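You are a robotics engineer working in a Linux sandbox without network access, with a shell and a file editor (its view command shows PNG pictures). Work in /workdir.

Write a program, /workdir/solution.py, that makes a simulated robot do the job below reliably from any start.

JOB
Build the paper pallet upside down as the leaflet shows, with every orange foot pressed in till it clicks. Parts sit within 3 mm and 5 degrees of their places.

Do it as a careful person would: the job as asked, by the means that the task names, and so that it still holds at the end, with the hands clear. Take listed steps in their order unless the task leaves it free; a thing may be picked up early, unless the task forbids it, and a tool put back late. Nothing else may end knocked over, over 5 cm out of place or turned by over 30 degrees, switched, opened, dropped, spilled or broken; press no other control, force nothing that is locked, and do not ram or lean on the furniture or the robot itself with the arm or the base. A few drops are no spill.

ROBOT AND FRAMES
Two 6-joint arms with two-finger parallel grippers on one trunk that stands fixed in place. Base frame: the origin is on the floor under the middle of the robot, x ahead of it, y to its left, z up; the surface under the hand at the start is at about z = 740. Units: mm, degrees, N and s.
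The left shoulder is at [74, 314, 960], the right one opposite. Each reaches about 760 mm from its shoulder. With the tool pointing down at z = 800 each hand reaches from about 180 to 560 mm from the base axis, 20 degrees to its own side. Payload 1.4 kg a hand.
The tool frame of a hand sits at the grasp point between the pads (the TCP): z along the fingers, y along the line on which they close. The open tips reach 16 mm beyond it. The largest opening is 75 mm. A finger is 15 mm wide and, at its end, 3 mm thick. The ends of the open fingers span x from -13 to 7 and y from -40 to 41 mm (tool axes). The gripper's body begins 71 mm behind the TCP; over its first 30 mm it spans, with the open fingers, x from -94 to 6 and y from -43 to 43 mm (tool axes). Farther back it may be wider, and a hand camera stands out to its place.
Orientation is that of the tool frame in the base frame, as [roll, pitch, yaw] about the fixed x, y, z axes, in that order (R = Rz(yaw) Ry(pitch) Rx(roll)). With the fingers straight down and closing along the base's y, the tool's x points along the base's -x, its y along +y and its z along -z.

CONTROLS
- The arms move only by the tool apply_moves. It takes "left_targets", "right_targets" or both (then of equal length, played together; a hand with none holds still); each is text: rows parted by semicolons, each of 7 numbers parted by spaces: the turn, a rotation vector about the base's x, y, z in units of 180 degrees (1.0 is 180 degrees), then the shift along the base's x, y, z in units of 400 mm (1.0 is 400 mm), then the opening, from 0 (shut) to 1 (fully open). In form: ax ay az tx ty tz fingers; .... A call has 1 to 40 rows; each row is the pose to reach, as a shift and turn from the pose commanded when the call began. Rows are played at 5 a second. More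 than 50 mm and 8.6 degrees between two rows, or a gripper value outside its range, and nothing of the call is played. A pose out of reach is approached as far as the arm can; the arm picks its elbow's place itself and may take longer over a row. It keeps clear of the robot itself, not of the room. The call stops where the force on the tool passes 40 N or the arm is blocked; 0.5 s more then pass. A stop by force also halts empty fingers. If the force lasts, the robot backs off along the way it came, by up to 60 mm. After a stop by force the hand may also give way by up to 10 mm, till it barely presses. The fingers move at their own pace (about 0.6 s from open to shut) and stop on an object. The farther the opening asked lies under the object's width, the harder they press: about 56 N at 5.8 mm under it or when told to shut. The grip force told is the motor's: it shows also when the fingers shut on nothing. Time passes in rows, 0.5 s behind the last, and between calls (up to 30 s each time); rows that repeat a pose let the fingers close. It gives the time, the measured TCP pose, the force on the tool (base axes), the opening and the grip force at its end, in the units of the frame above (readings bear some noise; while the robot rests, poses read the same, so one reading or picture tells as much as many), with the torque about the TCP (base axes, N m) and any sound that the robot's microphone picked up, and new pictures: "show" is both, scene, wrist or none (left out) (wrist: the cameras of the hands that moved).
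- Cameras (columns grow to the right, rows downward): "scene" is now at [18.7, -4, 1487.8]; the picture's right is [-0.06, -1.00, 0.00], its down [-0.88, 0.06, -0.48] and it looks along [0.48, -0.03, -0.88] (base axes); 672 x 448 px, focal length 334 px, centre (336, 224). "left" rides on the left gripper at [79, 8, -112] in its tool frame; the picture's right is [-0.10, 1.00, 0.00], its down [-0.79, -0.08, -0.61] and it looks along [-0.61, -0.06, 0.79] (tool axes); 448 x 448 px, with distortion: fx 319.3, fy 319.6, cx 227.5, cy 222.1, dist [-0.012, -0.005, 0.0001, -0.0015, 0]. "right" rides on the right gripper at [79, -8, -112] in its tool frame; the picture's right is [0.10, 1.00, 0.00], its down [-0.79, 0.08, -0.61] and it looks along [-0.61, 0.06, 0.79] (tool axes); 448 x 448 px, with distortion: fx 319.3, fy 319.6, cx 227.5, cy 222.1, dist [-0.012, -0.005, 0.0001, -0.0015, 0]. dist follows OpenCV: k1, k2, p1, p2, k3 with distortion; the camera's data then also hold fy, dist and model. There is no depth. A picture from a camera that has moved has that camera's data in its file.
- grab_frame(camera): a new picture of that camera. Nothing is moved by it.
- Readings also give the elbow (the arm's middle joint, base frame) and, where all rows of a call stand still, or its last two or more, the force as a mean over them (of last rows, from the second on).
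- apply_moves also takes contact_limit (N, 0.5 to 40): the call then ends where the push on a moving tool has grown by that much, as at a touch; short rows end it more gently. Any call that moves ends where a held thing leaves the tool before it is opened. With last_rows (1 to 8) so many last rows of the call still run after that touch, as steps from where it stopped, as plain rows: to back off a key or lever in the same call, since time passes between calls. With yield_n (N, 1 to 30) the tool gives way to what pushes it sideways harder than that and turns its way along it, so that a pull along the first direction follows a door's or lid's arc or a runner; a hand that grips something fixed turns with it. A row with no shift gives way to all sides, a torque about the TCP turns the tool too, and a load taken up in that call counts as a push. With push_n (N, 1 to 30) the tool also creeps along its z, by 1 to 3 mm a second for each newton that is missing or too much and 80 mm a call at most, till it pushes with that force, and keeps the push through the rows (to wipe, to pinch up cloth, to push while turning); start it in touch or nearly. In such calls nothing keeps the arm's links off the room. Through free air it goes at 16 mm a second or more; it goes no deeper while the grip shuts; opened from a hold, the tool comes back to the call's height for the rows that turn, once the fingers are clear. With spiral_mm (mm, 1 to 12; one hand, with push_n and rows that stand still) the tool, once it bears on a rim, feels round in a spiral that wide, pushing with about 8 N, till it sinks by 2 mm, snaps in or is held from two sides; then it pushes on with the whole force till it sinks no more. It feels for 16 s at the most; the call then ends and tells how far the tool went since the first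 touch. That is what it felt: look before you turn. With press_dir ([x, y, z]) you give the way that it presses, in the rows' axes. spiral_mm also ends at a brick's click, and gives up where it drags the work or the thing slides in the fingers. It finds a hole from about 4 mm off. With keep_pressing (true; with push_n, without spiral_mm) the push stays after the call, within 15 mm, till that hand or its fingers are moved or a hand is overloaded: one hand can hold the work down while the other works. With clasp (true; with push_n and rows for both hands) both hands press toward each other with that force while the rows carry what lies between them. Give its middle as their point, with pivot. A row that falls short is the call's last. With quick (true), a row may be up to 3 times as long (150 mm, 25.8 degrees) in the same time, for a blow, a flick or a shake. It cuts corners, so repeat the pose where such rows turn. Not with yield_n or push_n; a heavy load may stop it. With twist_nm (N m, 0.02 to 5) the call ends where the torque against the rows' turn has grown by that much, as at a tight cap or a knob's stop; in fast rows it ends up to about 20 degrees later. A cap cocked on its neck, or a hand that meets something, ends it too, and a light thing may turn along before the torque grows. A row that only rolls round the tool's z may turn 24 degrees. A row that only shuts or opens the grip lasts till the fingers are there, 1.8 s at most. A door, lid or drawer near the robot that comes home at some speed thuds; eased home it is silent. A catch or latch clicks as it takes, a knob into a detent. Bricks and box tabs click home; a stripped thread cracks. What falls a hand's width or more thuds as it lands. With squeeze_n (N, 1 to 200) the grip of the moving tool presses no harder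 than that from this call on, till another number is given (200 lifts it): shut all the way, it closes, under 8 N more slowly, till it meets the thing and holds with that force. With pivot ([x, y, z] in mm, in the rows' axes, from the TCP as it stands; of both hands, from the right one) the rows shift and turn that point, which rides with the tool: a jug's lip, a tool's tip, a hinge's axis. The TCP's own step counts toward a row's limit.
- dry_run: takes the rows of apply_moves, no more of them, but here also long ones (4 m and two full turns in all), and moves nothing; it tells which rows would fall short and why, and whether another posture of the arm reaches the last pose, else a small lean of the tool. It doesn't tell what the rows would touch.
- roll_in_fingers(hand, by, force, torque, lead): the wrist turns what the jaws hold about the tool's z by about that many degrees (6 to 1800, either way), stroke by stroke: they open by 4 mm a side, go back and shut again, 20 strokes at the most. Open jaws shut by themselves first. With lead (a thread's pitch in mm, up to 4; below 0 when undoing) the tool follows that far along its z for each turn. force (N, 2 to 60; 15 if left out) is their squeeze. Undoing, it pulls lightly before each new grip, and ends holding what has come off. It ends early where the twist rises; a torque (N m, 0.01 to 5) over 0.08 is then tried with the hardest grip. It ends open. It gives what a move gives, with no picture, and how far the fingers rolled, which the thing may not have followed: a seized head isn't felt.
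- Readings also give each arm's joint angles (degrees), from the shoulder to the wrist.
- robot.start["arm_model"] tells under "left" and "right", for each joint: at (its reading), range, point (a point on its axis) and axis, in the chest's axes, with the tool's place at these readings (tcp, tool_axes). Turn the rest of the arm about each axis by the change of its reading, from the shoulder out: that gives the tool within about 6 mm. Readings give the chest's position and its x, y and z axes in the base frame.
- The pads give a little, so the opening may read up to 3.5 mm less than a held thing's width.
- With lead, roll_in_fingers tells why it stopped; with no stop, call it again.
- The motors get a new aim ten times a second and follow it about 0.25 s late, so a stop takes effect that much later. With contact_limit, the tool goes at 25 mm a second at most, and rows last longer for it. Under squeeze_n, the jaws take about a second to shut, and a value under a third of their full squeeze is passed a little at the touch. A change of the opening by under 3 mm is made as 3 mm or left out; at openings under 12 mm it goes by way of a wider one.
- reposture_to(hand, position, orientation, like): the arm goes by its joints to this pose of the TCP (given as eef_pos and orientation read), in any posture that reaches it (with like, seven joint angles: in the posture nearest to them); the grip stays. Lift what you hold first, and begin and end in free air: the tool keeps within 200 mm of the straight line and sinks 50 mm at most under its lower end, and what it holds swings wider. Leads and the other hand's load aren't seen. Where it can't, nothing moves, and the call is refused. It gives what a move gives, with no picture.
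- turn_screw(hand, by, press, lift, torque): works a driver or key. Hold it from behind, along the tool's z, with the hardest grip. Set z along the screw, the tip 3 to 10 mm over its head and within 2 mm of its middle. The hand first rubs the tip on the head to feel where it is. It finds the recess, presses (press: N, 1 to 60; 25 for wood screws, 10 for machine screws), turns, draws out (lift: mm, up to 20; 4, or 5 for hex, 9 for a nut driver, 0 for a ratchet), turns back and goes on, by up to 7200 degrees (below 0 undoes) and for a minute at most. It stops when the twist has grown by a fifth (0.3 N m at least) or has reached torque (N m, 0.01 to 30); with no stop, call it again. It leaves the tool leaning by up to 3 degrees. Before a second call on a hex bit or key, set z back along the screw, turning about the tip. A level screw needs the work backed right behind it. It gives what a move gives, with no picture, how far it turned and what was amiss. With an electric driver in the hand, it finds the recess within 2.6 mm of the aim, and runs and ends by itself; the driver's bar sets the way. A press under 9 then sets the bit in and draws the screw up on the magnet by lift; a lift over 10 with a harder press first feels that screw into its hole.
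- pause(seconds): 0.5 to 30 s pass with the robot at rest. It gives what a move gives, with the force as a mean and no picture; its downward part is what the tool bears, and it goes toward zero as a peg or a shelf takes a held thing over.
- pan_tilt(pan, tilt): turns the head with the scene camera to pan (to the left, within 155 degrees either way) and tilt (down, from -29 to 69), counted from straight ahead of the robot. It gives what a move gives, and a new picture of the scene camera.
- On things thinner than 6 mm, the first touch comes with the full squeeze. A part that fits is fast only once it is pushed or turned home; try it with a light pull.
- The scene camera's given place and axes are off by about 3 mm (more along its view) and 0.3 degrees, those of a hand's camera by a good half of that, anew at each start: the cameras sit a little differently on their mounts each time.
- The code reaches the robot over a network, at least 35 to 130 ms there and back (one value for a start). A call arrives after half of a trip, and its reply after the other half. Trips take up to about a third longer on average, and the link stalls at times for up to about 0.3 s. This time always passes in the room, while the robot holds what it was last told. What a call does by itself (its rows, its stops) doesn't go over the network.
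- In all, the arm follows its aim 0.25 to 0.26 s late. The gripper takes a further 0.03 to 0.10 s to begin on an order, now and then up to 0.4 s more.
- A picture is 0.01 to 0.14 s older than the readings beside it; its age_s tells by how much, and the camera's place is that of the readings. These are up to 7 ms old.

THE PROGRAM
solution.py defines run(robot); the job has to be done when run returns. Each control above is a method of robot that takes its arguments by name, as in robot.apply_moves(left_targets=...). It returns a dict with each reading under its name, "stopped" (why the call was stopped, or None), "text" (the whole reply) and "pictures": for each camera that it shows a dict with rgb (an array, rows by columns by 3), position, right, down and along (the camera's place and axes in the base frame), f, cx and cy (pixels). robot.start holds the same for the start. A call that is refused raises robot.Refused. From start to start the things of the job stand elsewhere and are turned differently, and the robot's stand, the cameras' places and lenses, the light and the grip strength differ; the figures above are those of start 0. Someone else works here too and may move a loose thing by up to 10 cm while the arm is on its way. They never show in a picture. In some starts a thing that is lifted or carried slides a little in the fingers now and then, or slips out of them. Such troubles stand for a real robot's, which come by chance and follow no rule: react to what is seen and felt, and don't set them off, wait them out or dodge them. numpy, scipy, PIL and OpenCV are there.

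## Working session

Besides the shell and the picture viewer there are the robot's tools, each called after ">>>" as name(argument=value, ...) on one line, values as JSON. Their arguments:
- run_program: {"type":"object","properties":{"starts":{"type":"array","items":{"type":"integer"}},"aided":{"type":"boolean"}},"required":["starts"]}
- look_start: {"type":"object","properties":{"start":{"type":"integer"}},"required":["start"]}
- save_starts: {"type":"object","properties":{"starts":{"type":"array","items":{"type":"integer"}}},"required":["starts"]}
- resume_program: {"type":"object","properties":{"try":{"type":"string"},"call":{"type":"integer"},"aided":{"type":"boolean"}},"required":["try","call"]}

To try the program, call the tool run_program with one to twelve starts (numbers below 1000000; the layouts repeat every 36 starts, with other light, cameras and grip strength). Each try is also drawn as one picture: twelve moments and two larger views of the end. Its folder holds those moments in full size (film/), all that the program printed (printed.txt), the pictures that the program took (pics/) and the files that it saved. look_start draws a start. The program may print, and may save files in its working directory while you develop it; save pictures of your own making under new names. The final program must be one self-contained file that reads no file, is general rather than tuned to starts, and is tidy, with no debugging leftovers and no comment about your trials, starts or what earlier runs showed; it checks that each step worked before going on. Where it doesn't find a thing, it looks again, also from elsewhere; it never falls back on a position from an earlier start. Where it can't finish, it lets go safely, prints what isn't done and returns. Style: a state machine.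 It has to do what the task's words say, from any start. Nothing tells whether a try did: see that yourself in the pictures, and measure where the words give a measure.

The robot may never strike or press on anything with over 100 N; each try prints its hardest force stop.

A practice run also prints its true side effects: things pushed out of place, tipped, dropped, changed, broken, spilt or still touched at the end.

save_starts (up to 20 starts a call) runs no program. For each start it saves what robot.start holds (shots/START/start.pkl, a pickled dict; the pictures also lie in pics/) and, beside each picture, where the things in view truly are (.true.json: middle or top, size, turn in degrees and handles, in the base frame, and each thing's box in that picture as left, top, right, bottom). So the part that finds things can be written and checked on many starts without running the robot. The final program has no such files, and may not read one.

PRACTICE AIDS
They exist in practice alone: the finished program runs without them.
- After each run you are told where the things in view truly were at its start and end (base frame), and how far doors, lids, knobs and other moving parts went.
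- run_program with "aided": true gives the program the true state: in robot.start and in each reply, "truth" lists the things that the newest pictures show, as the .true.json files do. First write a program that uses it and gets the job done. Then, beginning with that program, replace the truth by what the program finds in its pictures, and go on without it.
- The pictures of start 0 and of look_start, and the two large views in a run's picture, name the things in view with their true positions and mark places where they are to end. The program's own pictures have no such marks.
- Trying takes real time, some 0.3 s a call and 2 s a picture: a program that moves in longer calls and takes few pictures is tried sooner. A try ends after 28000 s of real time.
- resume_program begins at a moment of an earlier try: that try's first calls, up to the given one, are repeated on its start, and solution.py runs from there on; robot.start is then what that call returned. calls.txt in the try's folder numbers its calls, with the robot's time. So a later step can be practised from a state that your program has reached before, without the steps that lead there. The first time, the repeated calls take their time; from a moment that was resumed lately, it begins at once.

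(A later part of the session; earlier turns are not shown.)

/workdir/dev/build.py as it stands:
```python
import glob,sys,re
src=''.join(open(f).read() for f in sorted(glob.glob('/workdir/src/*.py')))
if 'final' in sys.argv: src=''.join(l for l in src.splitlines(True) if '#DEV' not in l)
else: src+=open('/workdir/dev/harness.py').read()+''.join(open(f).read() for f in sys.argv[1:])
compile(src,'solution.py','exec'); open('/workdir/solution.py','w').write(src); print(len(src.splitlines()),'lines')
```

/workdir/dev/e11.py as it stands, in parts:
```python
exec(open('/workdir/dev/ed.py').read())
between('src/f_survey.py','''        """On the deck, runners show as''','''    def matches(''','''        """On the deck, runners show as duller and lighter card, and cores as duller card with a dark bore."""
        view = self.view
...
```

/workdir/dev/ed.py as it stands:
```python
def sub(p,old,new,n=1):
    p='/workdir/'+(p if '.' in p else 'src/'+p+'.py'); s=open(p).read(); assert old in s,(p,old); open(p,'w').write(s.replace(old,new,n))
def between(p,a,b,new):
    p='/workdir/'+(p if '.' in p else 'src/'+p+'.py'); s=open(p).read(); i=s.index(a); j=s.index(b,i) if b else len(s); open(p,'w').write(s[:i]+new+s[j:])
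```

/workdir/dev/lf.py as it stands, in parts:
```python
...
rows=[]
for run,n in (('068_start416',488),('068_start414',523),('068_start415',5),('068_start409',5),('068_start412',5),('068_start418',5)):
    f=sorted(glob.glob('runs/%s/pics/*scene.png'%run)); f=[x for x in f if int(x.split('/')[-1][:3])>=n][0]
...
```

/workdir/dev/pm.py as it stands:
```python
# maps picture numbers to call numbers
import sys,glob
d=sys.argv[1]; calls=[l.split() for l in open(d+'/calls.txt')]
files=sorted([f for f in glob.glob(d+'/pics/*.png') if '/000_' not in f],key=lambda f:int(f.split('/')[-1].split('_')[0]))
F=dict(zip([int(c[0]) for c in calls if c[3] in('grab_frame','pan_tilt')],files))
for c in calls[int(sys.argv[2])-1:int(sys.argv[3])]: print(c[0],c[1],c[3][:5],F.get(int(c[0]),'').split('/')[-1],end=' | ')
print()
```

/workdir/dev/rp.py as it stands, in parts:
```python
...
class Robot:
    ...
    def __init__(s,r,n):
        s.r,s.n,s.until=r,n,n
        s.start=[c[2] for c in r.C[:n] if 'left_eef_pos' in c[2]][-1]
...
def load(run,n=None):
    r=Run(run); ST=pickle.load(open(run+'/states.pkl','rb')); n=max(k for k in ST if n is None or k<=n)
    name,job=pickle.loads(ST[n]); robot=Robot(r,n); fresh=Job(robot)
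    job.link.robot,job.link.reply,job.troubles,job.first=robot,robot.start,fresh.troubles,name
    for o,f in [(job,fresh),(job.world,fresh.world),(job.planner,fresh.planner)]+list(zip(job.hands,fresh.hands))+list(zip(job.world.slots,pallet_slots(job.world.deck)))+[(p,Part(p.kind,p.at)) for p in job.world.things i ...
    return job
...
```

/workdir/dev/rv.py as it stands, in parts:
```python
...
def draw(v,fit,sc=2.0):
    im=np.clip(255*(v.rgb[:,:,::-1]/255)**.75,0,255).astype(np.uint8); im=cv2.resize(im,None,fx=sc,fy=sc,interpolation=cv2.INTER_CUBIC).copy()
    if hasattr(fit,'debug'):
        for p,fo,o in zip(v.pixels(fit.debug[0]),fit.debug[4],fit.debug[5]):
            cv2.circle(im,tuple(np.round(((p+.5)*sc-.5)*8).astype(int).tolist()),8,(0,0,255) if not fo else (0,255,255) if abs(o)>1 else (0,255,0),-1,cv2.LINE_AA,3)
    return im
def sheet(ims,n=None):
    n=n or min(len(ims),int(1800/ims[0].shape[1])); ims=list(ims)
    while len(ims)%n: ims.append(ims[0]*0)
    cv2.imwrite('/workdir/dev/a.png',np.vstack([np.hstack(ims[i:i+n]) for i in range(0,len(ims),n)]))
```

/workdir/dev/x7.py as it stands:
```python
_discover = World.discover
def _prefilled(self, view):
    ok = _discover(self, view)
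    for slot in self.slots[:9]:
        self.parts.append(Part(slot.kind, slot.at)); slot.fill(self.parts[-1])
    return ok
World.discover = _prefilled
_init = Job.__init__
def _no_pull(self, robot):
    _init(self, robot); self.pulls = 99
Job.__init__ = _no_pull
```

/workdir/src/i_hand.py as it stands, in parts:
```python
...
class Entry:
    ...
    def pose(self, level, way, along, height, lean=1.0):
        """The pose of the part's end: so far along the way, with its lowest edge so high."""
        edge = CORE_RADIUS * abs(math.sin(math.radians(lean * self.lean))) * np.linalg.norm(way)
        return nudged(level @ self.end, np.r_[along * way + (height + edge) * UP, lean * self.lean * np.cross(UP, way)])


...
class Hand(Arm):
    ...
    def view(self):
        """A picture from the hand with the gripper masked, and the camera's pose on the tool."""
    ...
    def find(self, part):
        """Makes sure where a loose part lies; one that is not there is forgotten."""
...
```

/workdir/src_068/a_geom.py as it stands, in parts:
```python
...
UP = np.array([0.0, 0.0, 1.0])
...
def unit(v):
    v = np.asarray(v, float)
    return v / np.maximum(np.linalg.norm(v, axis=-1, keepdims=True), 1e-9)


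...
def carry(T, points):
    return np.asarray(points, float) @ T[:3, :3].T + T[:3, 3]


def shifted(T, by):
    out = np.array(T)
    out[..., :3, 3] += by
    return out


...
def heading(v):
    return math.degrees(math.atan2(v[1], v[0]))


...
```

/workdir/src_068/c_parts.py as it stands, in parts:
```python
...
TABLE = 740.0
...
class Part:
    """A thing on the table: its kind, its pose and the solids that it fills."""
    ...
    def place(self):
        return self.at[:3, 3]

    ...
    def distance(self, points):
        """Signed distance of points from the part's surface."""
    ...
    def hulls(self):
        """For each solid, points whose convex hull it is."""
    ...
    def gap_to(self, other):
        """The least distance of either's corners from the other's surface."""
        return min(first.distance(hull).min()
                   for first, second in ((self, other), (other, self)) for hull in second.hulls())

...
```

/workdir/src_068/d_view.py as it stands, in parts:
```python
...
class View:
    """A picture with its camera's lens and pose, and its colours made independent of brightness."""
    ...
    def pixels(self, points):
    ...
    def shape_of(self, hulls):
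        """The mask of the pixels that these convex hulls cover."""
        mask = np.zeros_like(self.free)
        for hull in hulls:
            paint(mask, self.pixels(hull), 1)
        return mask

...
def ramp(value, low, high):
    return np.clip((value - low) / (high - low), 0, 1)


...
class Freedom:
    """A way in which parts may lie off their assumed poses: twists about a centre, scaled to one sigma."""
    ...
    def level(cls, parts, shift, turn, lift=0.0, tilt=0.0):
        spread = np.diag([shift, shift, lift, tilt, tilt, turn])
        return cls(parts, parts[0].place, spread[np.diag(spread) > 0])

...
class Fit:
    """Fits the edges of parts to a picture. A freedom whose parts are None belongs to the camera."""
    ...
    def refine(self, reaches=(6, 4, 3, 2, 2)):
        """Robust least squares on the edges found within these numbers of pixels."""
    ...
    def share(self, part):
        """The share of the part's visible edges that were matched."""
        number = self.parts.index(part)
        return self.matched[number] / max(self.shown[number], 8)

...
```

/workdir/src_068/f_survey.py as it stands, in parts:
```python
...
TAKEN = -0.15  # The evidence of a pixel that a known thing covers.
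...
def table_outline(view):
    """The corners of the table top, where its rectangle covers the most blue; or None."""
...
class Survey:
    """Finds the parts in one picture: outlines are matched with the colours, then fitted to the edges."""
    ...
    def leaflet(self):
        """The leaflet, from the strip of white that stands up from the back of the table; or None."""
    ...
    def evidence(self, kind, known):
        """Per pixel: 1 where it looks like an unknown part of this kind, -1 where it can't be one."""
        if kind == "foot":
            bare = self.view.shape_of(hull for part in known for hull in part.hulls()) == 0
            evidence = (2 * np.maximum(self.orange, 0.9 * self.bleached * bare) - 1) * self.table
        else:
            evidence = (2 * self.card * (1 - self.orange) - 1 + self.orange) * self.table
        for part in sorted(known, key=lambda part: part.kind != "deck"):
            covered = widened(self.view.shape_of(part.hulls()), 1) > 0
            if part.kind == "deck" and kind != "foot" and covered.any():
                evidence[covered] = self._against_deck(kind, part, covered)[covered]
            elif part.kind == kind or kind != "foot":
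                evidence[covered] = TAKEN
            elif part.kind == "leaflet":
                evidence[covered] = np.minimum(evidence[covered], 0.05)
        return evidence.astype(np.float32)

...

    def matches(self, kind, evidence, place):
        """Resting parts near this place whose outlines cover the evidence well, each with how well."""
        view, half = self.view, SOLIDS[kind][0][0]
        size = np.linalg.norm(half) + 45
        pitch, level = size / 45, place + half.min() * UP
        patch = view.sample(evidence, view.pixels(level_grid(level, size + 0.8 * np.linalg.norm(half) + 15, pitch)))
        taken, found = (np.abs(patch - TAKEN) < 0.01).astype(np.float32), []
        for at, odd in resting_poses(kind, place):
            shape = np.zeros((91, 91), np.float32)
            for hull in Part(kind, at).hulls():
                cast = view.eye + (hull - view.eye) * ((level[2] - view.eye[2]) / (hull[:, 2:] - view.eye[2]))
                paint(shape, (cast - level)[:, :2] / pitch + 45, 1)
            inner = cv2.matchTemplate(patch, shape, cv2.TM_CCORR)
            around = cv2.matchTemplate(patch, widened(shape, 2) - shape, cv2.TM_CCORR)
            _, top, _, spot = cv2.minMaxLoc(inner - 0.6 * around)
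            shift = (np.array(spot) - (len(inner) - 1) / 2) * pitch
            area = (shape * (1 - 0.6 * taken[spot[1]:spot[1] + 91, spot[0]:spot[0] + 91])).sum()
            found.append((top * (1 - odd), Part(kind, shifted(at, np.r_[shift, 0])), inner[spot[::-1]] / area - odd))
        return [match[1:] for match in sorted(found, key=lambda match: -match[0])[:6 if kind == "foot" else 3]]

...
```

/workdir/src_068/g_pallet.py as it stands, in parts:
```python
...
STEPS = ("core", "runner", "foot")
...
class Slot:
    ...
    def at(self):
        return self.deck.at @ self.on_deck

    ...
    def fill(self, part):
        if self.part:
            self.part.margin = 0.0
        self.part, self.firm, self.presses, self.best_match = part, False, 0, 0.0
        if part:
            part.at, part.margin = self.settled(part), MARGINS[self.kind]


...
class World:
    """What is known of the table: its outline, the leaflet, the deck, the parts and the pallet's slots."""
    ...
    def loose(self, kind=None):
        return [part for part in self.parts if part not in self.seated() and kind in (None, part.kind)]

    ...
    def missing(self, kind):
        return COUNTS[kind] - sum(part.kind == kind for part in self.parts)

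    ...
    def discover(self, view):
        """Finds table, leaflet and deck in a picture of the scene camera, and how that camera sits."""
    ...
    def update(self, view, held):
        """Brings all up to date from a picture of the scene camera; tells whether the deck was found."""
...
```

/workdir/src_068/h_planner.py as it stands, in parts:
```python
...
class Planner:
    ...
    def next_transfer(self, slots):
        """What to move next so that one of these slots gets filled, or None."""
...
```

View /workdir/dev/a.png

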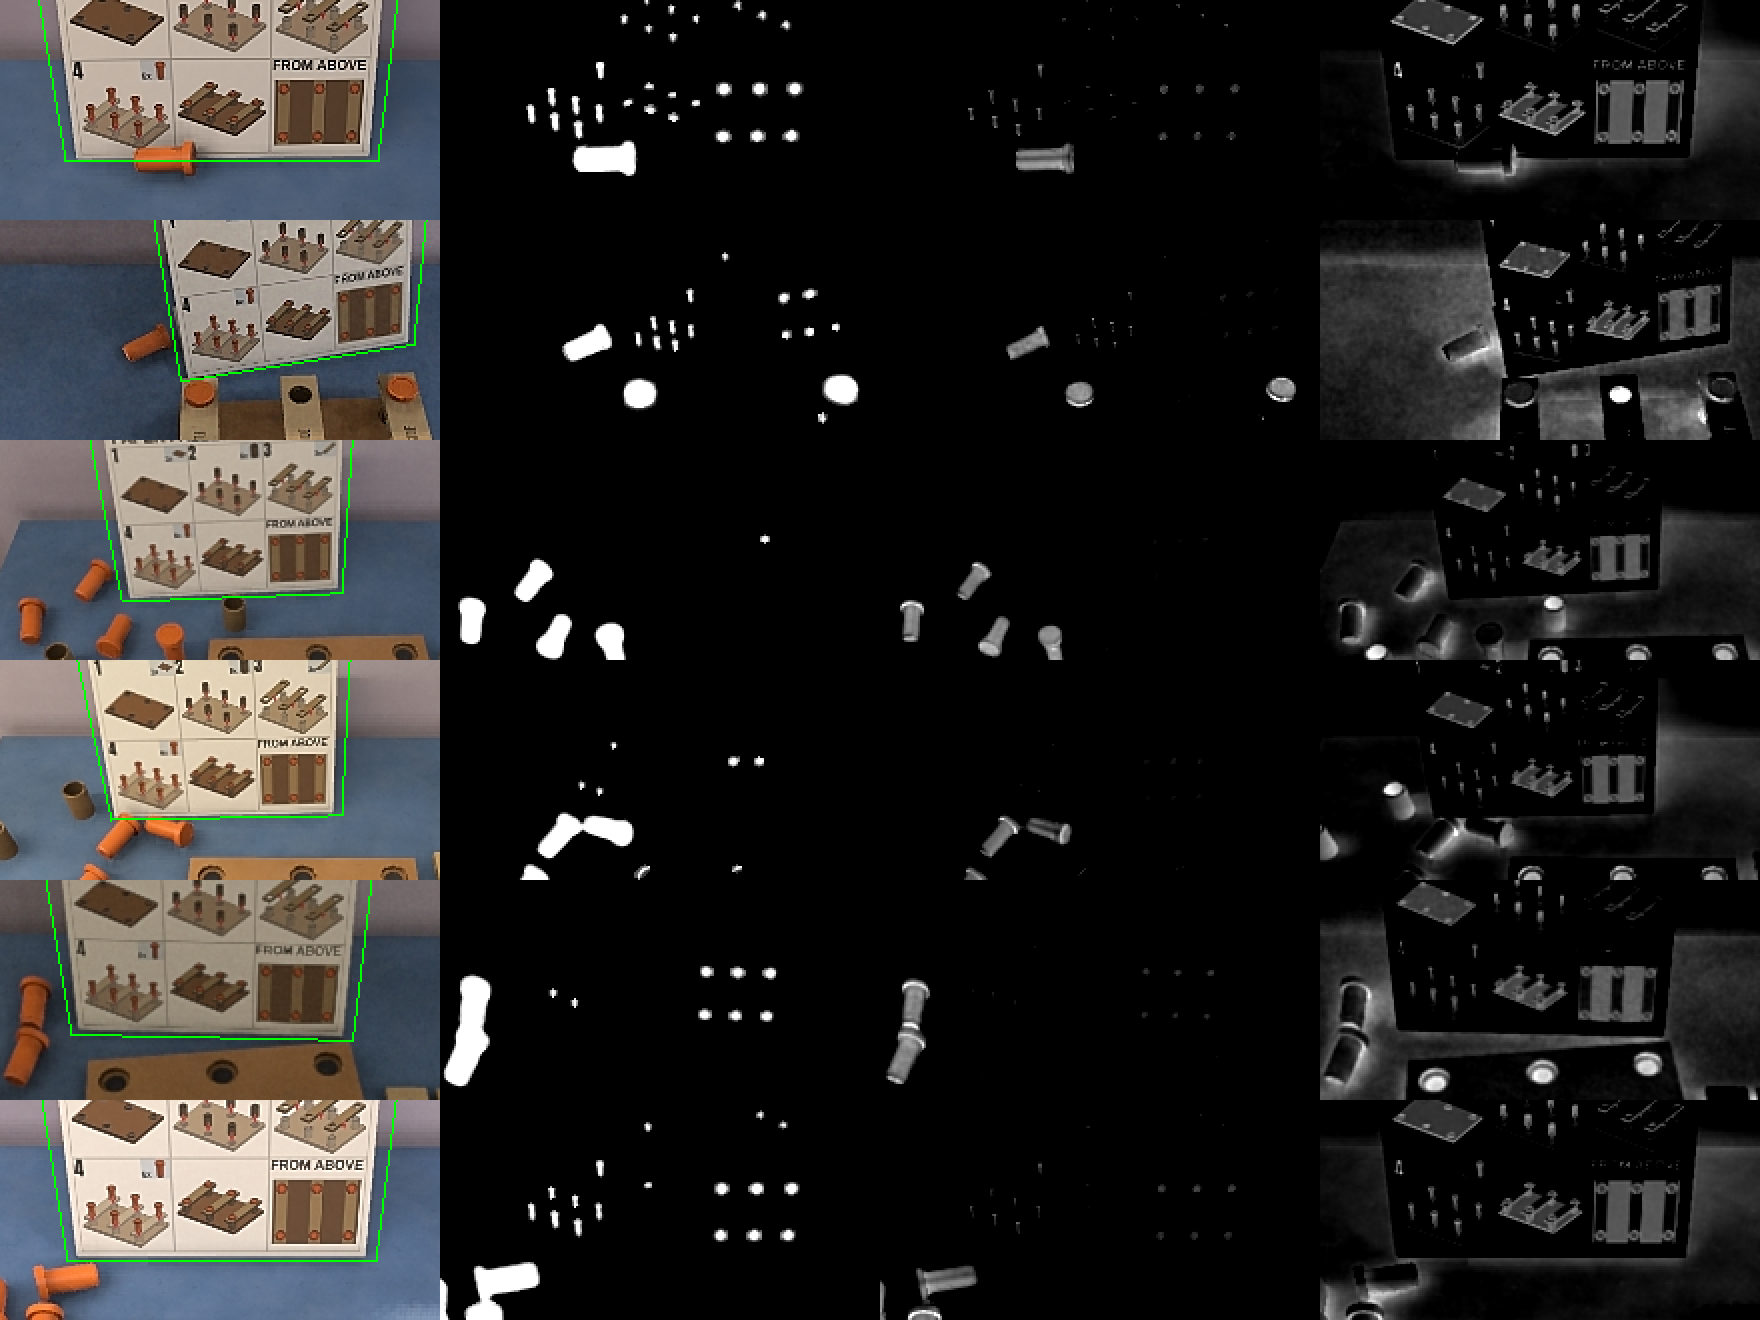

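```bash
cd /workdir && sed -n '/def edge_offsets/,/^class Freedom/p' src/d_view.py; cat dev/lib.py; cat > dev/lf2.py <<'E'
exec(open('/workdir/dev/rv.py').read())
import json
def pic(f):
    p=json.load(open(f[:-3]+'json')); p['rgb']=cv2.imread(f)[:,:,::-1]; return p
w=World(); v=View(pic('runs/068_start416/pics/005_scene.png')); w.update(v,[])
print(w.leaflet.at[:3,3], carry(w.leaflet.at,[-16,0,-148.5]))
v=View(pic('runs/068_start416/pics/488_scene.png')); v.camera=v.camera@w.scene_error; s=Survey(v,w.outline)
known=[w.deck,w.leaflet]
ev=s.evidence('foot',known); ims=[]
for part,cover in s.matches('foot',ev,np.array([652,107,740.])):
    a=part.place.copy(); fit=Fit(v,[part],[Freedom.level([part],4,5)],known).refine((4,3,2))
    print(a,part.place,part.axis,round(cover,2),fit.shown,fit.matched,w.leaflet.distance(np.vstack(part.hulls())).min())
    x,y=(v.pixels(np.array([652,107,761.]))*6).astype(int); ims.append(draw(v,fit,6)[y-120:y+120,x-150:x+150])
sheet(ims)
E
python dev/lf2.py
```

```text
    def edge_offsets(self, points, normals, kinds, reach):
        """Seeks each edge across its run. Gives which were found, and how far outward they lie, in pixels."""
        at = self.pixels(points)
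        out = unit(self.pixels(points + 0.1 * normals) - at)
        steps = np.arange(-reach - 2.5, reach + 2.6, 0.5)
        line = at[:, None] + out[:, None] * steps[:, None]
        beside = np.c_[-out[:, 1], out[:, 0]][:, None]
        profile = sum(self.sample(self.rgb, line + k * beside) for k in (-1, 0, 1)) / 3
        free = self.sees(line)
        inner = (profile[:, :-10] + profile[:, 1:-9] + profile[:, 2:-8] + profile[:, 3:-7]) / 4
        outer = (profile[:, 7:-3] + profile[:, 8:-2] + profile[:, 9:-1] + profile[:, 10:]) / 4
        score = edge_scores(np.log(inner + 6), np.log(outer + 6), kinds) * (free[:, :-10] & free[:, 10:])
        best = (score * (1 - 0.4 * (steps[5:-5] / reach) ** 2)).argmax(axis=1)
        each = np.arange(len(points))
        slope = ((profile[:, :-2] - profile[:, 2:]) * (inner - outer)[each, best][:, None]).sum(axis=2)
        near = best[:, None] + 4 + np.arange(-3, 4)
        weight = np.maximum(slope[each[:, None], near], 0) ** 2 + 1e-9
        contrast = np.log((inner[each, best].sum(axis=1) + 18) / (outer[each, best].sum(axis=1) + 18))
        offset = (weight * steps[1:-1][near]).sum(axis=1) / weight.sum(axis=1) - BLEED[kinds] - 0.25 * contrast
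        found = self.rays(at + out * offset[:, None])
        return score[each, best] > 0.12, self.focus * (found * normals).sum(axis=1)


def ramp(value, low, high):
    return np.clip((value - low) / (high - low), 0, 1)


def edge_scores(inner, outer, kinds):
    """How well the step between two log colours suits each kind of edge."""
    step = inner - outer
    warmer, redder, brighter = step[..., 0] - step[..., 2], step[..., 0] - step[..., 1], step[..., 1]
    warmth, redness = inner[..., 0] - inner[..., 2], inner[..., 0] - inner[..., 1]
    card = ramp(warmth, 0.1, 0.3) * ramp(redness, 0.62, 0.5)
    orange, pink = ramp(redness, 0.35, 0.5) * 1.5 * redder, 1.5 * redness - 0.5 * warmth
    bleached = ramp(pink, -0.02, 0.06) * ramp(warmth, 0.1, 0.25)
    glare = np.maximum(3.75 * redder - 1.25 * warmer, 0.5 * brighter) * bleached
    sunlit = (np.abs(brighter) + redder) * ramp(inner[..., 0], *SUNLIT) * ramp(inner[..., 1], 5.7, 5.58) * card
    choices = {
        WARM: card * (0.8 * warmer + 0.3 * step[..., 0]),
        BRIGHT: card * brighter,
        DISC: card * warmer,
        ORANGE: orange,
        GLOSS: np.max([orange, glare, sunlit], axis=0),
        PALE: card * (0.8 * brighter + 0.25 * step[..., 0]),
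        TUBE: card * np.maximum(warmer, 0.6 * np.abs(brighter) + np.maximum(redder, -2.2 * redder)),
        BORE: card * brighter * ramp(warmth - warmer, 0.0, 0.15),
    }
    return np.choose(kinds[:, None], [choices[kind] for kind in EDGE_KINDS])


class Freedom:
import glob,pickle,sys,json
for f in sorted(glob.glob(__import__('os').environ.get('SRC','/workdir/src')+'/*.py')): exec(compile(open(f).read(),f,'exec'))
np.set_printoptions(precision=2,suppress=True,linewidth=160)
VERB=False
def say(*a):
    if VERB: print(*a)
def note(*a): pass
[740.75  32.   870.44] [668.  32. 740.]
[650.06 110.88 761.  ] [651.64 108.99 761.  ] [-0.06 -0.99  0.1 ] 0.1 [80.] [78.] -1.379939355002005
[650.06 108.94 761.  ] [651.55 108.36 761.  ] [-0.05  0.99  0.1 ] 0.09 [88.] [60.] -1.5468346639625388
[650.06 108.94 761.  ] [651.67 108.96 761.  ] [-0.05 -0.99  0.1 ] 0.07 [79.] [77.] -1.7239948652763353
[650.06 107.   761.  ] [652.29 107.53 761.  ] [0.05 0.99 0.1 ] 0.04 [95.] [70.] -4.976978660432708
[652.   108.94 761.  ] [652.7  108.52 761.  ] [-0.23  0.97  0.1 ] 0.0 [80.] [53.] -7.972082271821254
[648.12 110.88 761.  ] [651.62 108.93 761.  ] [-0.07 -0.99  0.1 ] -0.0 [80.] [79.] -1.4581019020891581
```

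View /workdir/dev/a.png

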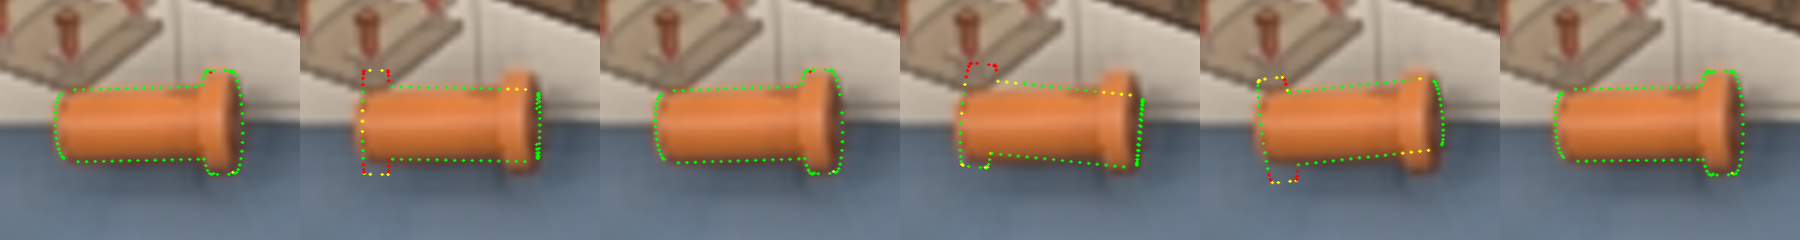

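```bash
cd /workdir && cat > dev/lf3.py <<'E'
# false finds of a foot on the leaflet, with all the rest of the picture masked; scene and hand pictures
exec(open('/workdir/dev/rv.py').read())
import json,os
def pic(f):
    p=json.load(open(f[:-3]+'json')); p['rgb']=cv2.imread(f)[:,:,::-1]; return p
runs=[d for d in sorted(glob.glob('runs/0[3-6]*_start*')) if os.path.exists(d+'/pics/005_scene.png')][int(sys.argv[1])::2]
n=0; big=[]
for d in runs:
    v=View(pic(d+'/pics/005_scene.png')); o=table_outline(v)
    if o is None: continue
    s=Survey(v,o); L=s.leaflet()
    if L is None: print('no leaflet',d); continue
    inner=Part('leaflet',L.at@pose((0,0,12)),[(L.solids[0][0]-[15,25,12],0.,False)])
    m=v.shape_of(inner.hulls()); blobs=((cv2.GaussianBlur(2*s.orange*m*s.table-1,(0,0),1.2))>.25).astype(np.uint8)
    t=cv2.distanceTransform(cv2.morphologyEx(blobs,cv2.MORPH_CLOSE,np.ones((5,5))),cv2.DIST_L2,3).max(); n+=1
    big.append((round(float(t),1),round(float((s.orange*m).sum())),d))
big.sort(reverse=True); print(n,big[:8])
E
(python dev/lf3.py 0 & python dev/lf3.py 1; wait)
```

```text
66 [(2.7, 550, 'runs/068_start416'), (2.7, 550, 'runs/054_start396'), (2.7, 417, 'runs/049_start204'), (2.7, 387, 'runs/033_start109'), (2.3, 488, 'runs/052_start225'), (2.3, 429, 'runs/067_start245'), (2.3, 396, 'runs/038_start108'), (2.3, 360, 'runs/066_start241')]
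67 [(2.7, 550, 'runs/053_start396'), (2.7, 494, 'runs/049_start213'), (2.7, 398, 'runs/042_start204'), (2.7, 397, 'runs/067_start246'), (2.7, 379, 'runs/067_start266'), (2.7, 313, 'runs/052_start226'), (2.3, 498, 'runs/067_start252'), (2.3, 438, 'runs/033_start110')]
```

```bash
cd /workdir/dev && cat > e1.py <<'E'
from ed import *
sub('f_survey','''                evidence[covered] = np.minimum(evidence[covered], 0.05)
''','''                printed = covered & (cv2.morphologyEx(self.orange, cv2.MORPH_OPEN, np.ones((7, 7))) < 0.5)
                evidence[printed] = np.minimum(evidence[printed], 0.05)
''')
E
python e1.py; cd ..; cat > dev/lf4.py <<'E'
# pastes a part in front of the leaflet and sees whether it is found
exec(open('/workdir/dev/rv.py').read())
import json,os,copy
def pic(f):
    p=json.load(open(f[:-3]+'json')); p['rgb']=cv2.imread(f)[:,:,::-1].copy(); return p
ims=[]
for run in ('068_start416','068_start415','068_start409','068_start412','068_start418','068_start417'):
    p=pic('runs/%s/pics/005_scene.png'%run); w=World(); v=View(p); w.update(v,[])
    foot=carry(w.leaflet.at,[-16,0,-148.5]); front=-unit(w.leaflet.at[:3,0]*[1,1,0]); side=np.cross(UP,front)
    out=[]
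    for kind in ('core','foot'):
        src=max(w.loose(kind),key=lambda q:q.place[0]-abs(q.place[1])*.7)
        for s in (-150,-40,100):
          for gap in (0,12,25):
            at=src.at.copy(); at[:2,3]=(foot+s*side)[:2]; new=Part(kind,at)
            low=np.vstack(new.hulls()); d=((low-foot)@front+(low[:,2]-TABLE)*.42).min(); new.at=shifted(at,(gap-d)*front)
            if min(new.gap_to(t) for t in w.things if t.kind!='leaflet')<5: out.append('.'); continue
            A,_=cv2.estimateAffine2D(v.pixels(np.vstack(src.hulls())),v.pixels(np.vstack(new.hulls())),method=cv2.LMEDS)
            m=cv2.warpAffine(v.shape_of(src.hulls()).astype(np.float32),A,(672,448))[...,None]
            q=dict(p); q['rgb']=(p['rgb']*(1-m)+m*cv2.warpAffine(p['rgb'],A,(672,448))).astype(np.uint8)
            u=View(q); u.camera=v.camera; S=Survey(u,w.outline); f=S.find(kind,w.things)
            out.append('%d'%(S.last*100) if f and np.linalg.norm(f.place-new.place)<8 else 'off' if f else '--')
          out.append('|')
        f=Survey(v,w.outline).find(kind,w.things); out.append('FALSE' if f else 'ok  ')
    print(run,*out)
E
python dev/lf4.py
```

```text
068_start416 -- -- 72 | -- -- 61 | -- -- -- | ok   85 86 87 | 88 88 88 | 81 77 80 | ok  
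068_start415 -- -- 76 | -- -- 74 | -- -- 76 | ok   84 84 87 | off off off | off off off | ok  
068_start409 . . . | -- -- . | -- -- -- | ok   . . . | 83 81 . | 63 57 57 | ok  
068_start412 -- 62 . | -- . . | . . . | ok   . . . | . . . | . . . | ok  
068_start418 -- . . | -- -- -- | -- -- -- | ok   . . . | 78 76 77 | 67 71 66 | ok  
068_start417 -- . . | . . . | -- -- -- | ok   . . . | . . . | 85 85 84 | ok  
```

```bash
cd /workdir/dev && cat > e1.py <<'E'
from ed import *
between('f_survey','''            elif part.kind == kind or kind != "foot":''','''        return evidence.astype''','''            elif part.kind == "leaflet" and kind in ("core", "foot") and covered.any():
                evidence[covered] = (self._against_leaflet(kind, covered) * self.table)[covered]
            elif part.kind == kind or kind != "foot":
                evidence[covered] = TAKEN
''')
sub('f_survey','''    def matches(self''','''    def _against_leaflet(self, kind, covered):
        """A foot is a thicker patch of orange than any in the leaflet's print; dark card may be a core or print."""
        if kind == "foot":
            return 2 * cv2.morphologyEx(self.orange, cv2.MORPH_OPEN, np.ones((7, 7))) - 1
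        darker = np.percentile(self.view.light[covered], 75) - self.view.light
        return 0.8 * ramp(darker, 0.3, 0.7) * self.card - 0.56

    def matches(self''')
E
python e1.py; cd ..; python dev/lf4.py
```

```text
068_start416 -- 68 72 | -- 61 60 | -- -- -- | ok   84 85 85 | 87 86 86 | 78 76 79 | ok  
068_start415 72 75 77 | -- 73 77 | 71 74 78 | ok   80 82 85 | off off off | off off off | ok  
068_start409 . . . | -- 64 . | -- 60 65 | ok   . . . | 80 82 . | 57 -- -- | ok  
068_start412 64 65 . | -- . . | . . . | ok   . . . | . . . | . . . | ok  
068_start418 -- . . | -- -- -- | -- -- -- | ok   . . . | 76 75 75 | 64 67 66 | ok  
068_start417 -- . . | . . . | -- -- -- | ok   . . . | . . . | 85 85 84 | ok  
```

```bash
cd /workdir && python - <<'E'
s=open('dev/lf4.py').read()
s=s.replace("          out.append('|')","""            if gap==12 and not out[-1].isdigit():
                ev=S.evidence(kind,w.things); x,y=u.pixels(new.place).astype(int); c=lambda a: cv2.resize(a[y-30:y+30,x-30:x+30],None,fx=3,fy=3,interpolation=cv2.INTER_NEAREST)
                ims.append(np.vstack([c(q['rgb'][...,::-1]),c(np.dstack([((ev+1)*127).astype(np.uint8)]*3))]))
                r=[]
                for part,cover in S.matches(kind,ev,new.place*[1,1,0]+[0,0,740])[:2]:
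                    fit=Fit(u,[part],[Freedom.level([part],4,5)],w.things).refine((4,3,2)); r+=[(part.place-new.place).round(),round(cover,2),round(fit.share(part),2)]
                print(kind,f and (f.place-new.place).round(),*r)
          out.append('|')""")+"sheet(ims)\n"
open('dev/lf5.py','w').write(s)
E
python dev/lf5.py
```

```text
core None [-0.  0.  0.] 0.27 0.54 [ 8. -1. -8.] 0.17 0.43
068_start416 -- 68 72 | -- 61 60 | -- -- -- | ok   84 85 85 | 87 86 86 | 78 76 79 | ok  
foot [ 0. 12.  0.] [ 0. 12.  0.] 0.71 0.92 [ 0. 12.  0.] 0.67 0.92
foot [ 3. 15.  0.] [ 2. 17.  0.] 0.68 0.69 [ 3. 16.  0.] 0.58 0.72
068_start415 72 75 77 | -- 73 77 | 71 74 78 | ok   80 82 85 | off off off | off off off | ok  
foot None [ 7. -3.  0.] 0.18 0.75 [ 6. -2.  0.] 0.18 0.74
068_start409 . . . | -- 64 . | -- 60 65 | ok   . . . | 80 82 . | 57 -- -- | ok  
068_start412 64 65 . | -- . . | . . . | ok   . . . | . . . | . . . | ok  
core None [-1.  0.  0.] 0.2 0.56 [ 5. -3. -8.] 0.09 0.44
core None [1. 1. 0.] 0.21 0.35 [18.  4. -8.] 0.11 0.27
068_start418 -- . . | -- -- -- | -- -- -- | ok   . . . | 76 75 75 | 64 67 66 | ok  
core None [0. 1. 0.] 0.31 0.62 [ 8. -3. -8.] 0.21 0.45
068_start417 -- . . | . . . | -- -- -- | ok   . . . | . . . | 85 85 84 | ok  
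```

View /workdir/dev/a.png

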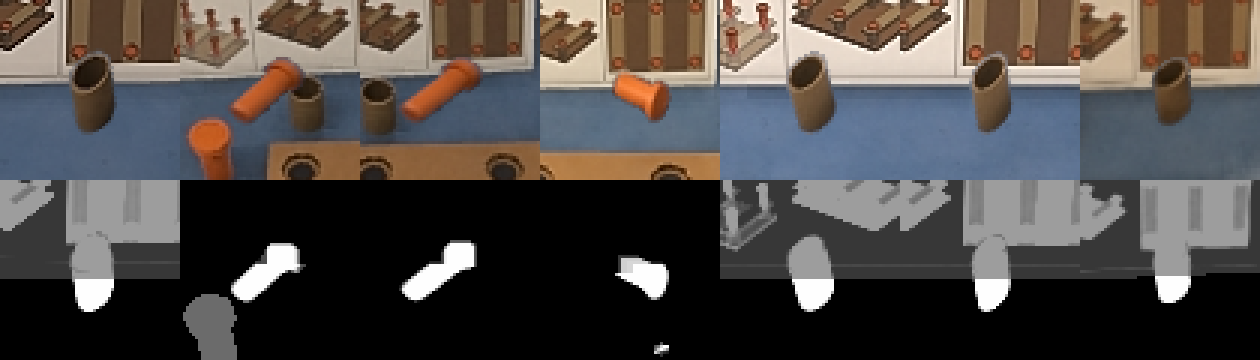

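```bash
cd /workdir && cat > dev/lf6.py <<'E'
exec(open('/workdir/dev/rv.py').read())
import json,os
def pic(f):
    p=json.load(open(f[:-3]+'json')); p['rgb']=cv2.imread(f)[:,:,::-1]; return p
runs=[d for d in sorted(glob.glob('runs/0[3-6]*_start*')) if os.path.exists(d+'/pics/005_scene.png')][int(sys.argv[1])::2]
n=0
for d in runs:
    w=World(); v=View(pic(d+'/pics/005_scene.png'))
    if not w.update(v,[]): print('no deck',d); continue
    S=Survey(v,w.outline); n+=1
    if any(map(w.missing,STEPS)): print(d,'missing',[w.missing(k) for k in STEPS])
    for kind in ('core','foot'):
        f=S.find(kind,w.things)
        if f: print(d,'false',kind,f.place,round(S.last,2),'leaflet',w.leaflet.distance(f.place).round())
    for p in w.parts:
        if w.leaflet.distance(p.place)<10: print(d,'in leaflet',p.kind,p.place)
print(n)
E
(timeout 570 python dev/lf6.py 0 & timeout 570 python dev/lf6.py 1; wait)
```

```text
runs/038_start152 false core [ 330.11 -359.36  762.  ] 0.64 leaflet 502.0
66
runs/041_start152 false core [ 329.98 -359.24  762.  ] 0.63 leaflet 502.0
67
```

```bash
cd /workdir && cat > dev/pf.py <<'E'
exec(open('/workdir/dev/rp.py').read())
import json,time
def pic(f):
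    p=json.load(open(f[:-3]+'json')); p['rgb']=cv2.imread(f)[:,:,::-1]; return p
def setup(run,n,cal='071_start414'):
    job=load('runs/'+cal,11); w=job.world; w.__init__(); d='runs/%s/pics/'%run
    v=View(pic(d+'%03d_scene.png'%n)); w.discover(v)
    for slot in w.slots[:9]: w.parts.append(Part(slot.kind,slot.at)); slot.fill(w.parts[-1])
    w.update(v,[]); return job
def show(t): return t and '%s %s %s -> %s a%d l%d s%d k%d cost %.1f'%(t.part.kind,t.arm.side,t.part.place.round(),t.goal[:3,3].round(),t.grasp.along,t.grasp.lean,t.grasp.short,t.grasp.skew,t.cost)
if __name__=='__main__':
  for run,n,cal in (('068_start416',488,'071_start414'),('068_start414',510,'071_start414'),('068_start414',523,'071_start414'),('068_start415',476,'071_start415'),('068_start415',486,'071_start415'),('068_start415',497,'071_start415')):
    job=setup(run,n,cal); w=job.world; t0=time.time()
    t=job.planner.next_transfer([s for s in w.slots if s.part is None])
    print(run,n,[(p.place.round(),round(heading(p.axis))) for p in w.loose()],show(t),round(time.time()-t0,1),'s')
E
python dev/pf.py
```

```text
068_start416 488 [(array([651., 111., 761.]), -94)] foot left [651. 111. 761.] -> [440. 300. 761.] a8 l84 s11 k0 cost 3.4 1.4 s
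068_start414 510 [(array([770., 208., 761.]), -11)] foot left [770. 208. 761.] -> [440. 300. 761.] a-19 l-138 s19 k0 cost 3.9 1.2 s
068_start414 523 [(array([769., 190., 761.]), -61)] foot left [769. 190. 761.] -> [440. 206. 761.] a-7 l-132 s24 k-24 cost 4.8 1.1 s
068_start415 476 [(array([765., 359., 761.]), -24)] foot left [765. 359. 761.] -> [440. 300. 761.] a-16 l-138 s19 k-8 cost 3.2 1.4 s
068_start415 486 [(array([789., 377., 761.]), -27)] foot left [789. 377. 761.] -> [440. 300. 761.] a-15 l-135 s24 k0 cost 4.0 1.2 s
068_start415 497 [(array([800., 378., 761.]), -49)] foot left [800. 378. 761.] -> [440. 300. 761.] a-7 l-132 s24 k-24 cost 5.8 1.1 s
```

```bash
cd /workdir && python dev/build.py dev/x7.py && python dev/pm.py runs/068_start416 446 452; timeout 500 python dev/smoke.py runs/021_start9 30 | tail -2
```

```text
2701 lines
446 872.1 grab_ 486_right.png | 447 876.3 apply  | 448 876.4 grab_ 488_scene.png | 449 878.0 pan_t 489_scene.png | 450 878.1 grab_ 490_scene.png | 451 879.9 pan_t 491_scene.png | 452 880.0 grab_ 492_scene.png | 
calls 30 robot s 65.3 real s 9 cpu 12
replayed
```

>>> resume_program(try="068_start416", call=448, aided=true)

```text
start 416: the program ran to its end; ended at 1108 s after 118 calls; force stops 0; side effects: none; picture: runs/072_start416/film.png
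truly, at the start (base frame, mm): pallet deck middle [333.0, -87.0, 750.0], turned -88.0 degrees; pallet core middle [210.0, 242.0, 770.0], turned 25.0 degrees; pallet core middle [224.0, 317.0, 770.0], turned -86.0 degrees; pallet core middle [547.0, 329.0, 770.0], turned -131.0 degrees; pallet core middle [370.0, 466.0, 770.0], turned -48.0 degrees; pallet core middle [298.0, 299.0, 770.0], turned 28.0 degrees; pallet core middle [278.0, 472.0, 770.0], turned -110.0 degrees; pallet runner middle [348.0, -345.0, 748.0], turned -92.0 degrees; pallet runner middle [358.0, -433.0, 748.0], turned -94.0 degrees; pallet runner middle [359.0, -569.0, 748.0], turned -92.0 degrees; pallet foot middle [295.0, 221.0, 761.0], turned 150.0 degrees; pallet foot middle [424.0, 299.0, 761.0], turned -6.0 degrees; pallet foot middle [443.0, 394.0, 761.0], turned 118.0 degrees; pallet foot middle [494.0, 228.0, 761.0], turned -103.0 degrees; pallet foot middle [567.0, 133.0, 761.0], turned 88.0 degrees; pallet foot middle [666.0, 378.0, 761.0], turned 1.0 degrees
truly, at the end (base frame, mm): pallet deck middle [333.0, -87.0, 750.0], turned -88.0 degrees; pallet core middle [229.0, -250.0, 780.0], turned 4.0 degrees; pallet core middle [449.0, -242.0, 780.0], turned -72.0 degrees; pallet core middle [443.0, -82.0, 780.0], turned -180.0 degrees; pallet runner middle [333.0, -87.0, 812.0], turned -88.0 degrees; pallet runner middle [327.0, 73.0, 812.0], turned -88.0 degrees; pallet runner middle [339.0, -246.0, 812.0], turned -88.0 degrees; pallet foot middle [223.0, -91.0, 791.0], turned -16.0 degrees; pallet foot middle [217.0, 69.0, 791.0], turned 124.0 degrees; pallet foot middle [437.0, 77.0, 791.0], turned 103.0 degrees; pallet foot middle [449.0, -243.0, 791.0], turned -35.0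 degrees; pallet foot middle [443.0, -83.0, 791.0], turned -146.0 degrees; pallet foot middle [229.0, -251.0, 791.0], turned 127.0 degrees
The pallet is built, and all six feet clicked.
calls 118 robot s 1107.6 real s 553 cpu 10
```

>>> resume_program(try="068_start414", call=481, aided=true)

```text
start 414: the program ran to its end; ended at 1243 s after 166 calls; force stops 0; side effects: none; picture: runs/073_start414/film.png
truly, at the start (base frame, mm): pallet deck middle [526.0, -91.0, 750.0], turned -87.0 degrees; pallet core middle [345.0, 199.0, 770.0], turned -169.0 degrees; pallet core middle [555.0, 341.0, 770.0], turned -84.0 degrees; pallet core middle [488.0, 447.0, 770.0], turned 178.0 degrees; pallet core middle [661.0, 286.0, 770.0], turned -73.0 degrees; pallet core middle [428.0, 193.0, 770.0], turned 85.0 degrees; pallet core middle [648.0, 183.0, 770.0], turned -93.0 degrees; pallet runner middle [540.0, -351.0, 748.0], turned -92.0 degrees; pallet runner middle [525.0, -431.0, 748.0], turned -90.0 degrees; pallet runner middle [531.0, -558.0, 748.0], turned 71.0 degrees; pallet foot middle [575.0, 452.0, 761.0], turned 175.0 degrees; pallet foot middle [353.0, 430.0, 761.0], turned -26.0 degrees; pallet foot middle [389.0, 346.0, 761.0], turned 99.0 degrees; pallet foot middle [725.0, 451.0, 761.0], turned 128.0 degrees; pallet foot middle [772.0, 206.0, 761.0], turned 96.0 degrees; pallet foot middle [504.0, 211.0, 761.0], turned 146.0 degrees
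truly, at the end (base frame, mm): pallet deck middle [490.0, -86.0, 750.0], turned -88.0 degrees; pallet core middle [386.0, -250.0, 780.0], turned -170.0 degrees; pallet core middle [596.0, 77.0, 780.0], turned 137.0 degrees; pallet core middle [601.0, -83.0, 780.0], turned -106.0 degrees; pallet core middle [606.0, -243.0, 780.0], turned 145.0 degrees; pallet runner middle [496.0, -246.0, 812.0], turned -88.0 degrees; pallet runner middle [491.0, -86.0, 812.0], turned -88.0 degrees; pallet runner middle [486.0, 74.0, 812.0], turned 92.0 degrees; pallet foot middle [595.0, 77.0, 791.0], turned 123.0 degrees; pallet foot middle [380.0, -90.0, 791.0], turned 121.0 degrees; pallet foot middle [385.0, -249.0, 791.0], turned 26.0 degrees; pallet foot middle [605.0, -243.0, 791.0], turned 9.0 degrees; pallet foot middle [600.0, -83.0, 791.0], turned 151.0 degrees; pallet foot middle [375.0, 70.0, 791.0], turned 60.0 degrees
Trouble: a foot lies otherwise than planned
The pallet is built, and all six feet clicked.
calls 166 robot s 1243.3 real s 217 cpu 18
```

>>> resume_program(try="068_start415", call=454, aided=true)

```text
start 415: the program ran to its end; ended at 1142 s after 126 calls; force stops 0; side effects: none; picture: runs/074_start415/film.png
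truly, at the start (base frame, mm): pallet deck middle [473.0, -93.0, 750.0], turned -88.0 degrees; pallet core middle [555.0, 369.0, 770.0], turned 76.0 degrees; pallet core middle [355.0, 301.0, 770.0], turned 178.0 degrees; pallet core middle [275.0, 352.0, 770.0], turned 118.0 degrees; pallet core middle [345.0, 426.0, 770.0], turned 82.0 degrees; pallet core middle [671.0, 66.0, 770.0], turned -179.0 degrees; pallet core middle [332.0, 185.0, 770.0], turned 101.0 degrees; pallet runner middle [441.0, -347.0, 748.0], turned -90.0 degrees; pallet runner middle [542.0, -434.0, 748.0], turned -88.0 degrees; pallet runner middle [550.0, -527.0, 748.0], turned -93.0 degrees; pallet foot middle [427.0, 200.0, 761.0], turned -21.0 degrees; pallet foot middle [626.0, 286.0, 761.0], turned 61.0 degrees; pallet foot middle [655.0, 453.0, 761.0], turned -172.0 degrees; pallet foot middle [579.0, 172.0, 781.0], turned -107.0 degrees; pallet foot middle [762.0, 357.0, 761.0], turned 155.0 degrees; pallet foot middle [446.0, 327.0, 761.0], turned -54.0 degrees
truly, at the end (base frame, mm): pallet deck middle [472.0, -93.0, 750.0], turned -88.0 degrees; pallet core middle [578.0, 71.0, 780.0], turned 48.0 degrees; pallet core middle [586.0, -249.0, 780.0], turned -73.0 degrees; pallet core middle [583.0, -89.0, 780.0], turned 165.0 degrees; pallet runner middle [468.0, 67.0, 812.0], turned -88.0 degrees; pallet runner middle [473.0, -93.0, 812.0], turned -88.0 degrees; pallet runner middle [476.0, -253.0, 812.0], turned -88.0 degrees; pallet foot middle [587.0, -249.0, 791.0], turned 5.0 degrees; pallet foot middle [362.0, -96.0, 791.0], turned -179.0 degrees; pallet foot middle [578.0, 71.0, 791.0], turned 146.0 degrees; pallet foot middle [358.0, 64.0, 791.0], turned -131.0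 degrees; pallet foot middle [582.0, -89.0, 791.0], turned 32.0 degrees; pallet foot middle [367.0, -256.0, 791.0], turned 114.0 degrees
The pallet is built, and all six feet clicked.
calls 126 robot s 1141.7 real s 143 cpu 10
```

```bash
cd /workdir && ls && ls src && ls runs | tail -8 && wc -l src/*.py
```

```text
data
dev
pics
runs
shots
solution.py
src
src_021
src_024
src_025
src_051
src_052
src_053
src_068
start0
a_geom.py
b_arm.py
c_parts.py
d_view.py
e_plan.py
f_survey.py
g_pallet.py
h_planner.py
i_hand.py
j_job.py
071_start100027
071_start100062
071_start100063
071_start414
071_start415
072_start416
073_start414
074_start415
   165 src/a_geom.py
   257 src/b_arm.py
   203 src/c_parts.py
   315 src/d_view.py
   191 src/e_plan.py
   182 src/f_survey.py
   283 src/g_pallet.py
   310 src/h_planner.py
   487 src/i_hand.py
   226 src/j_job.py
  2619 total
```

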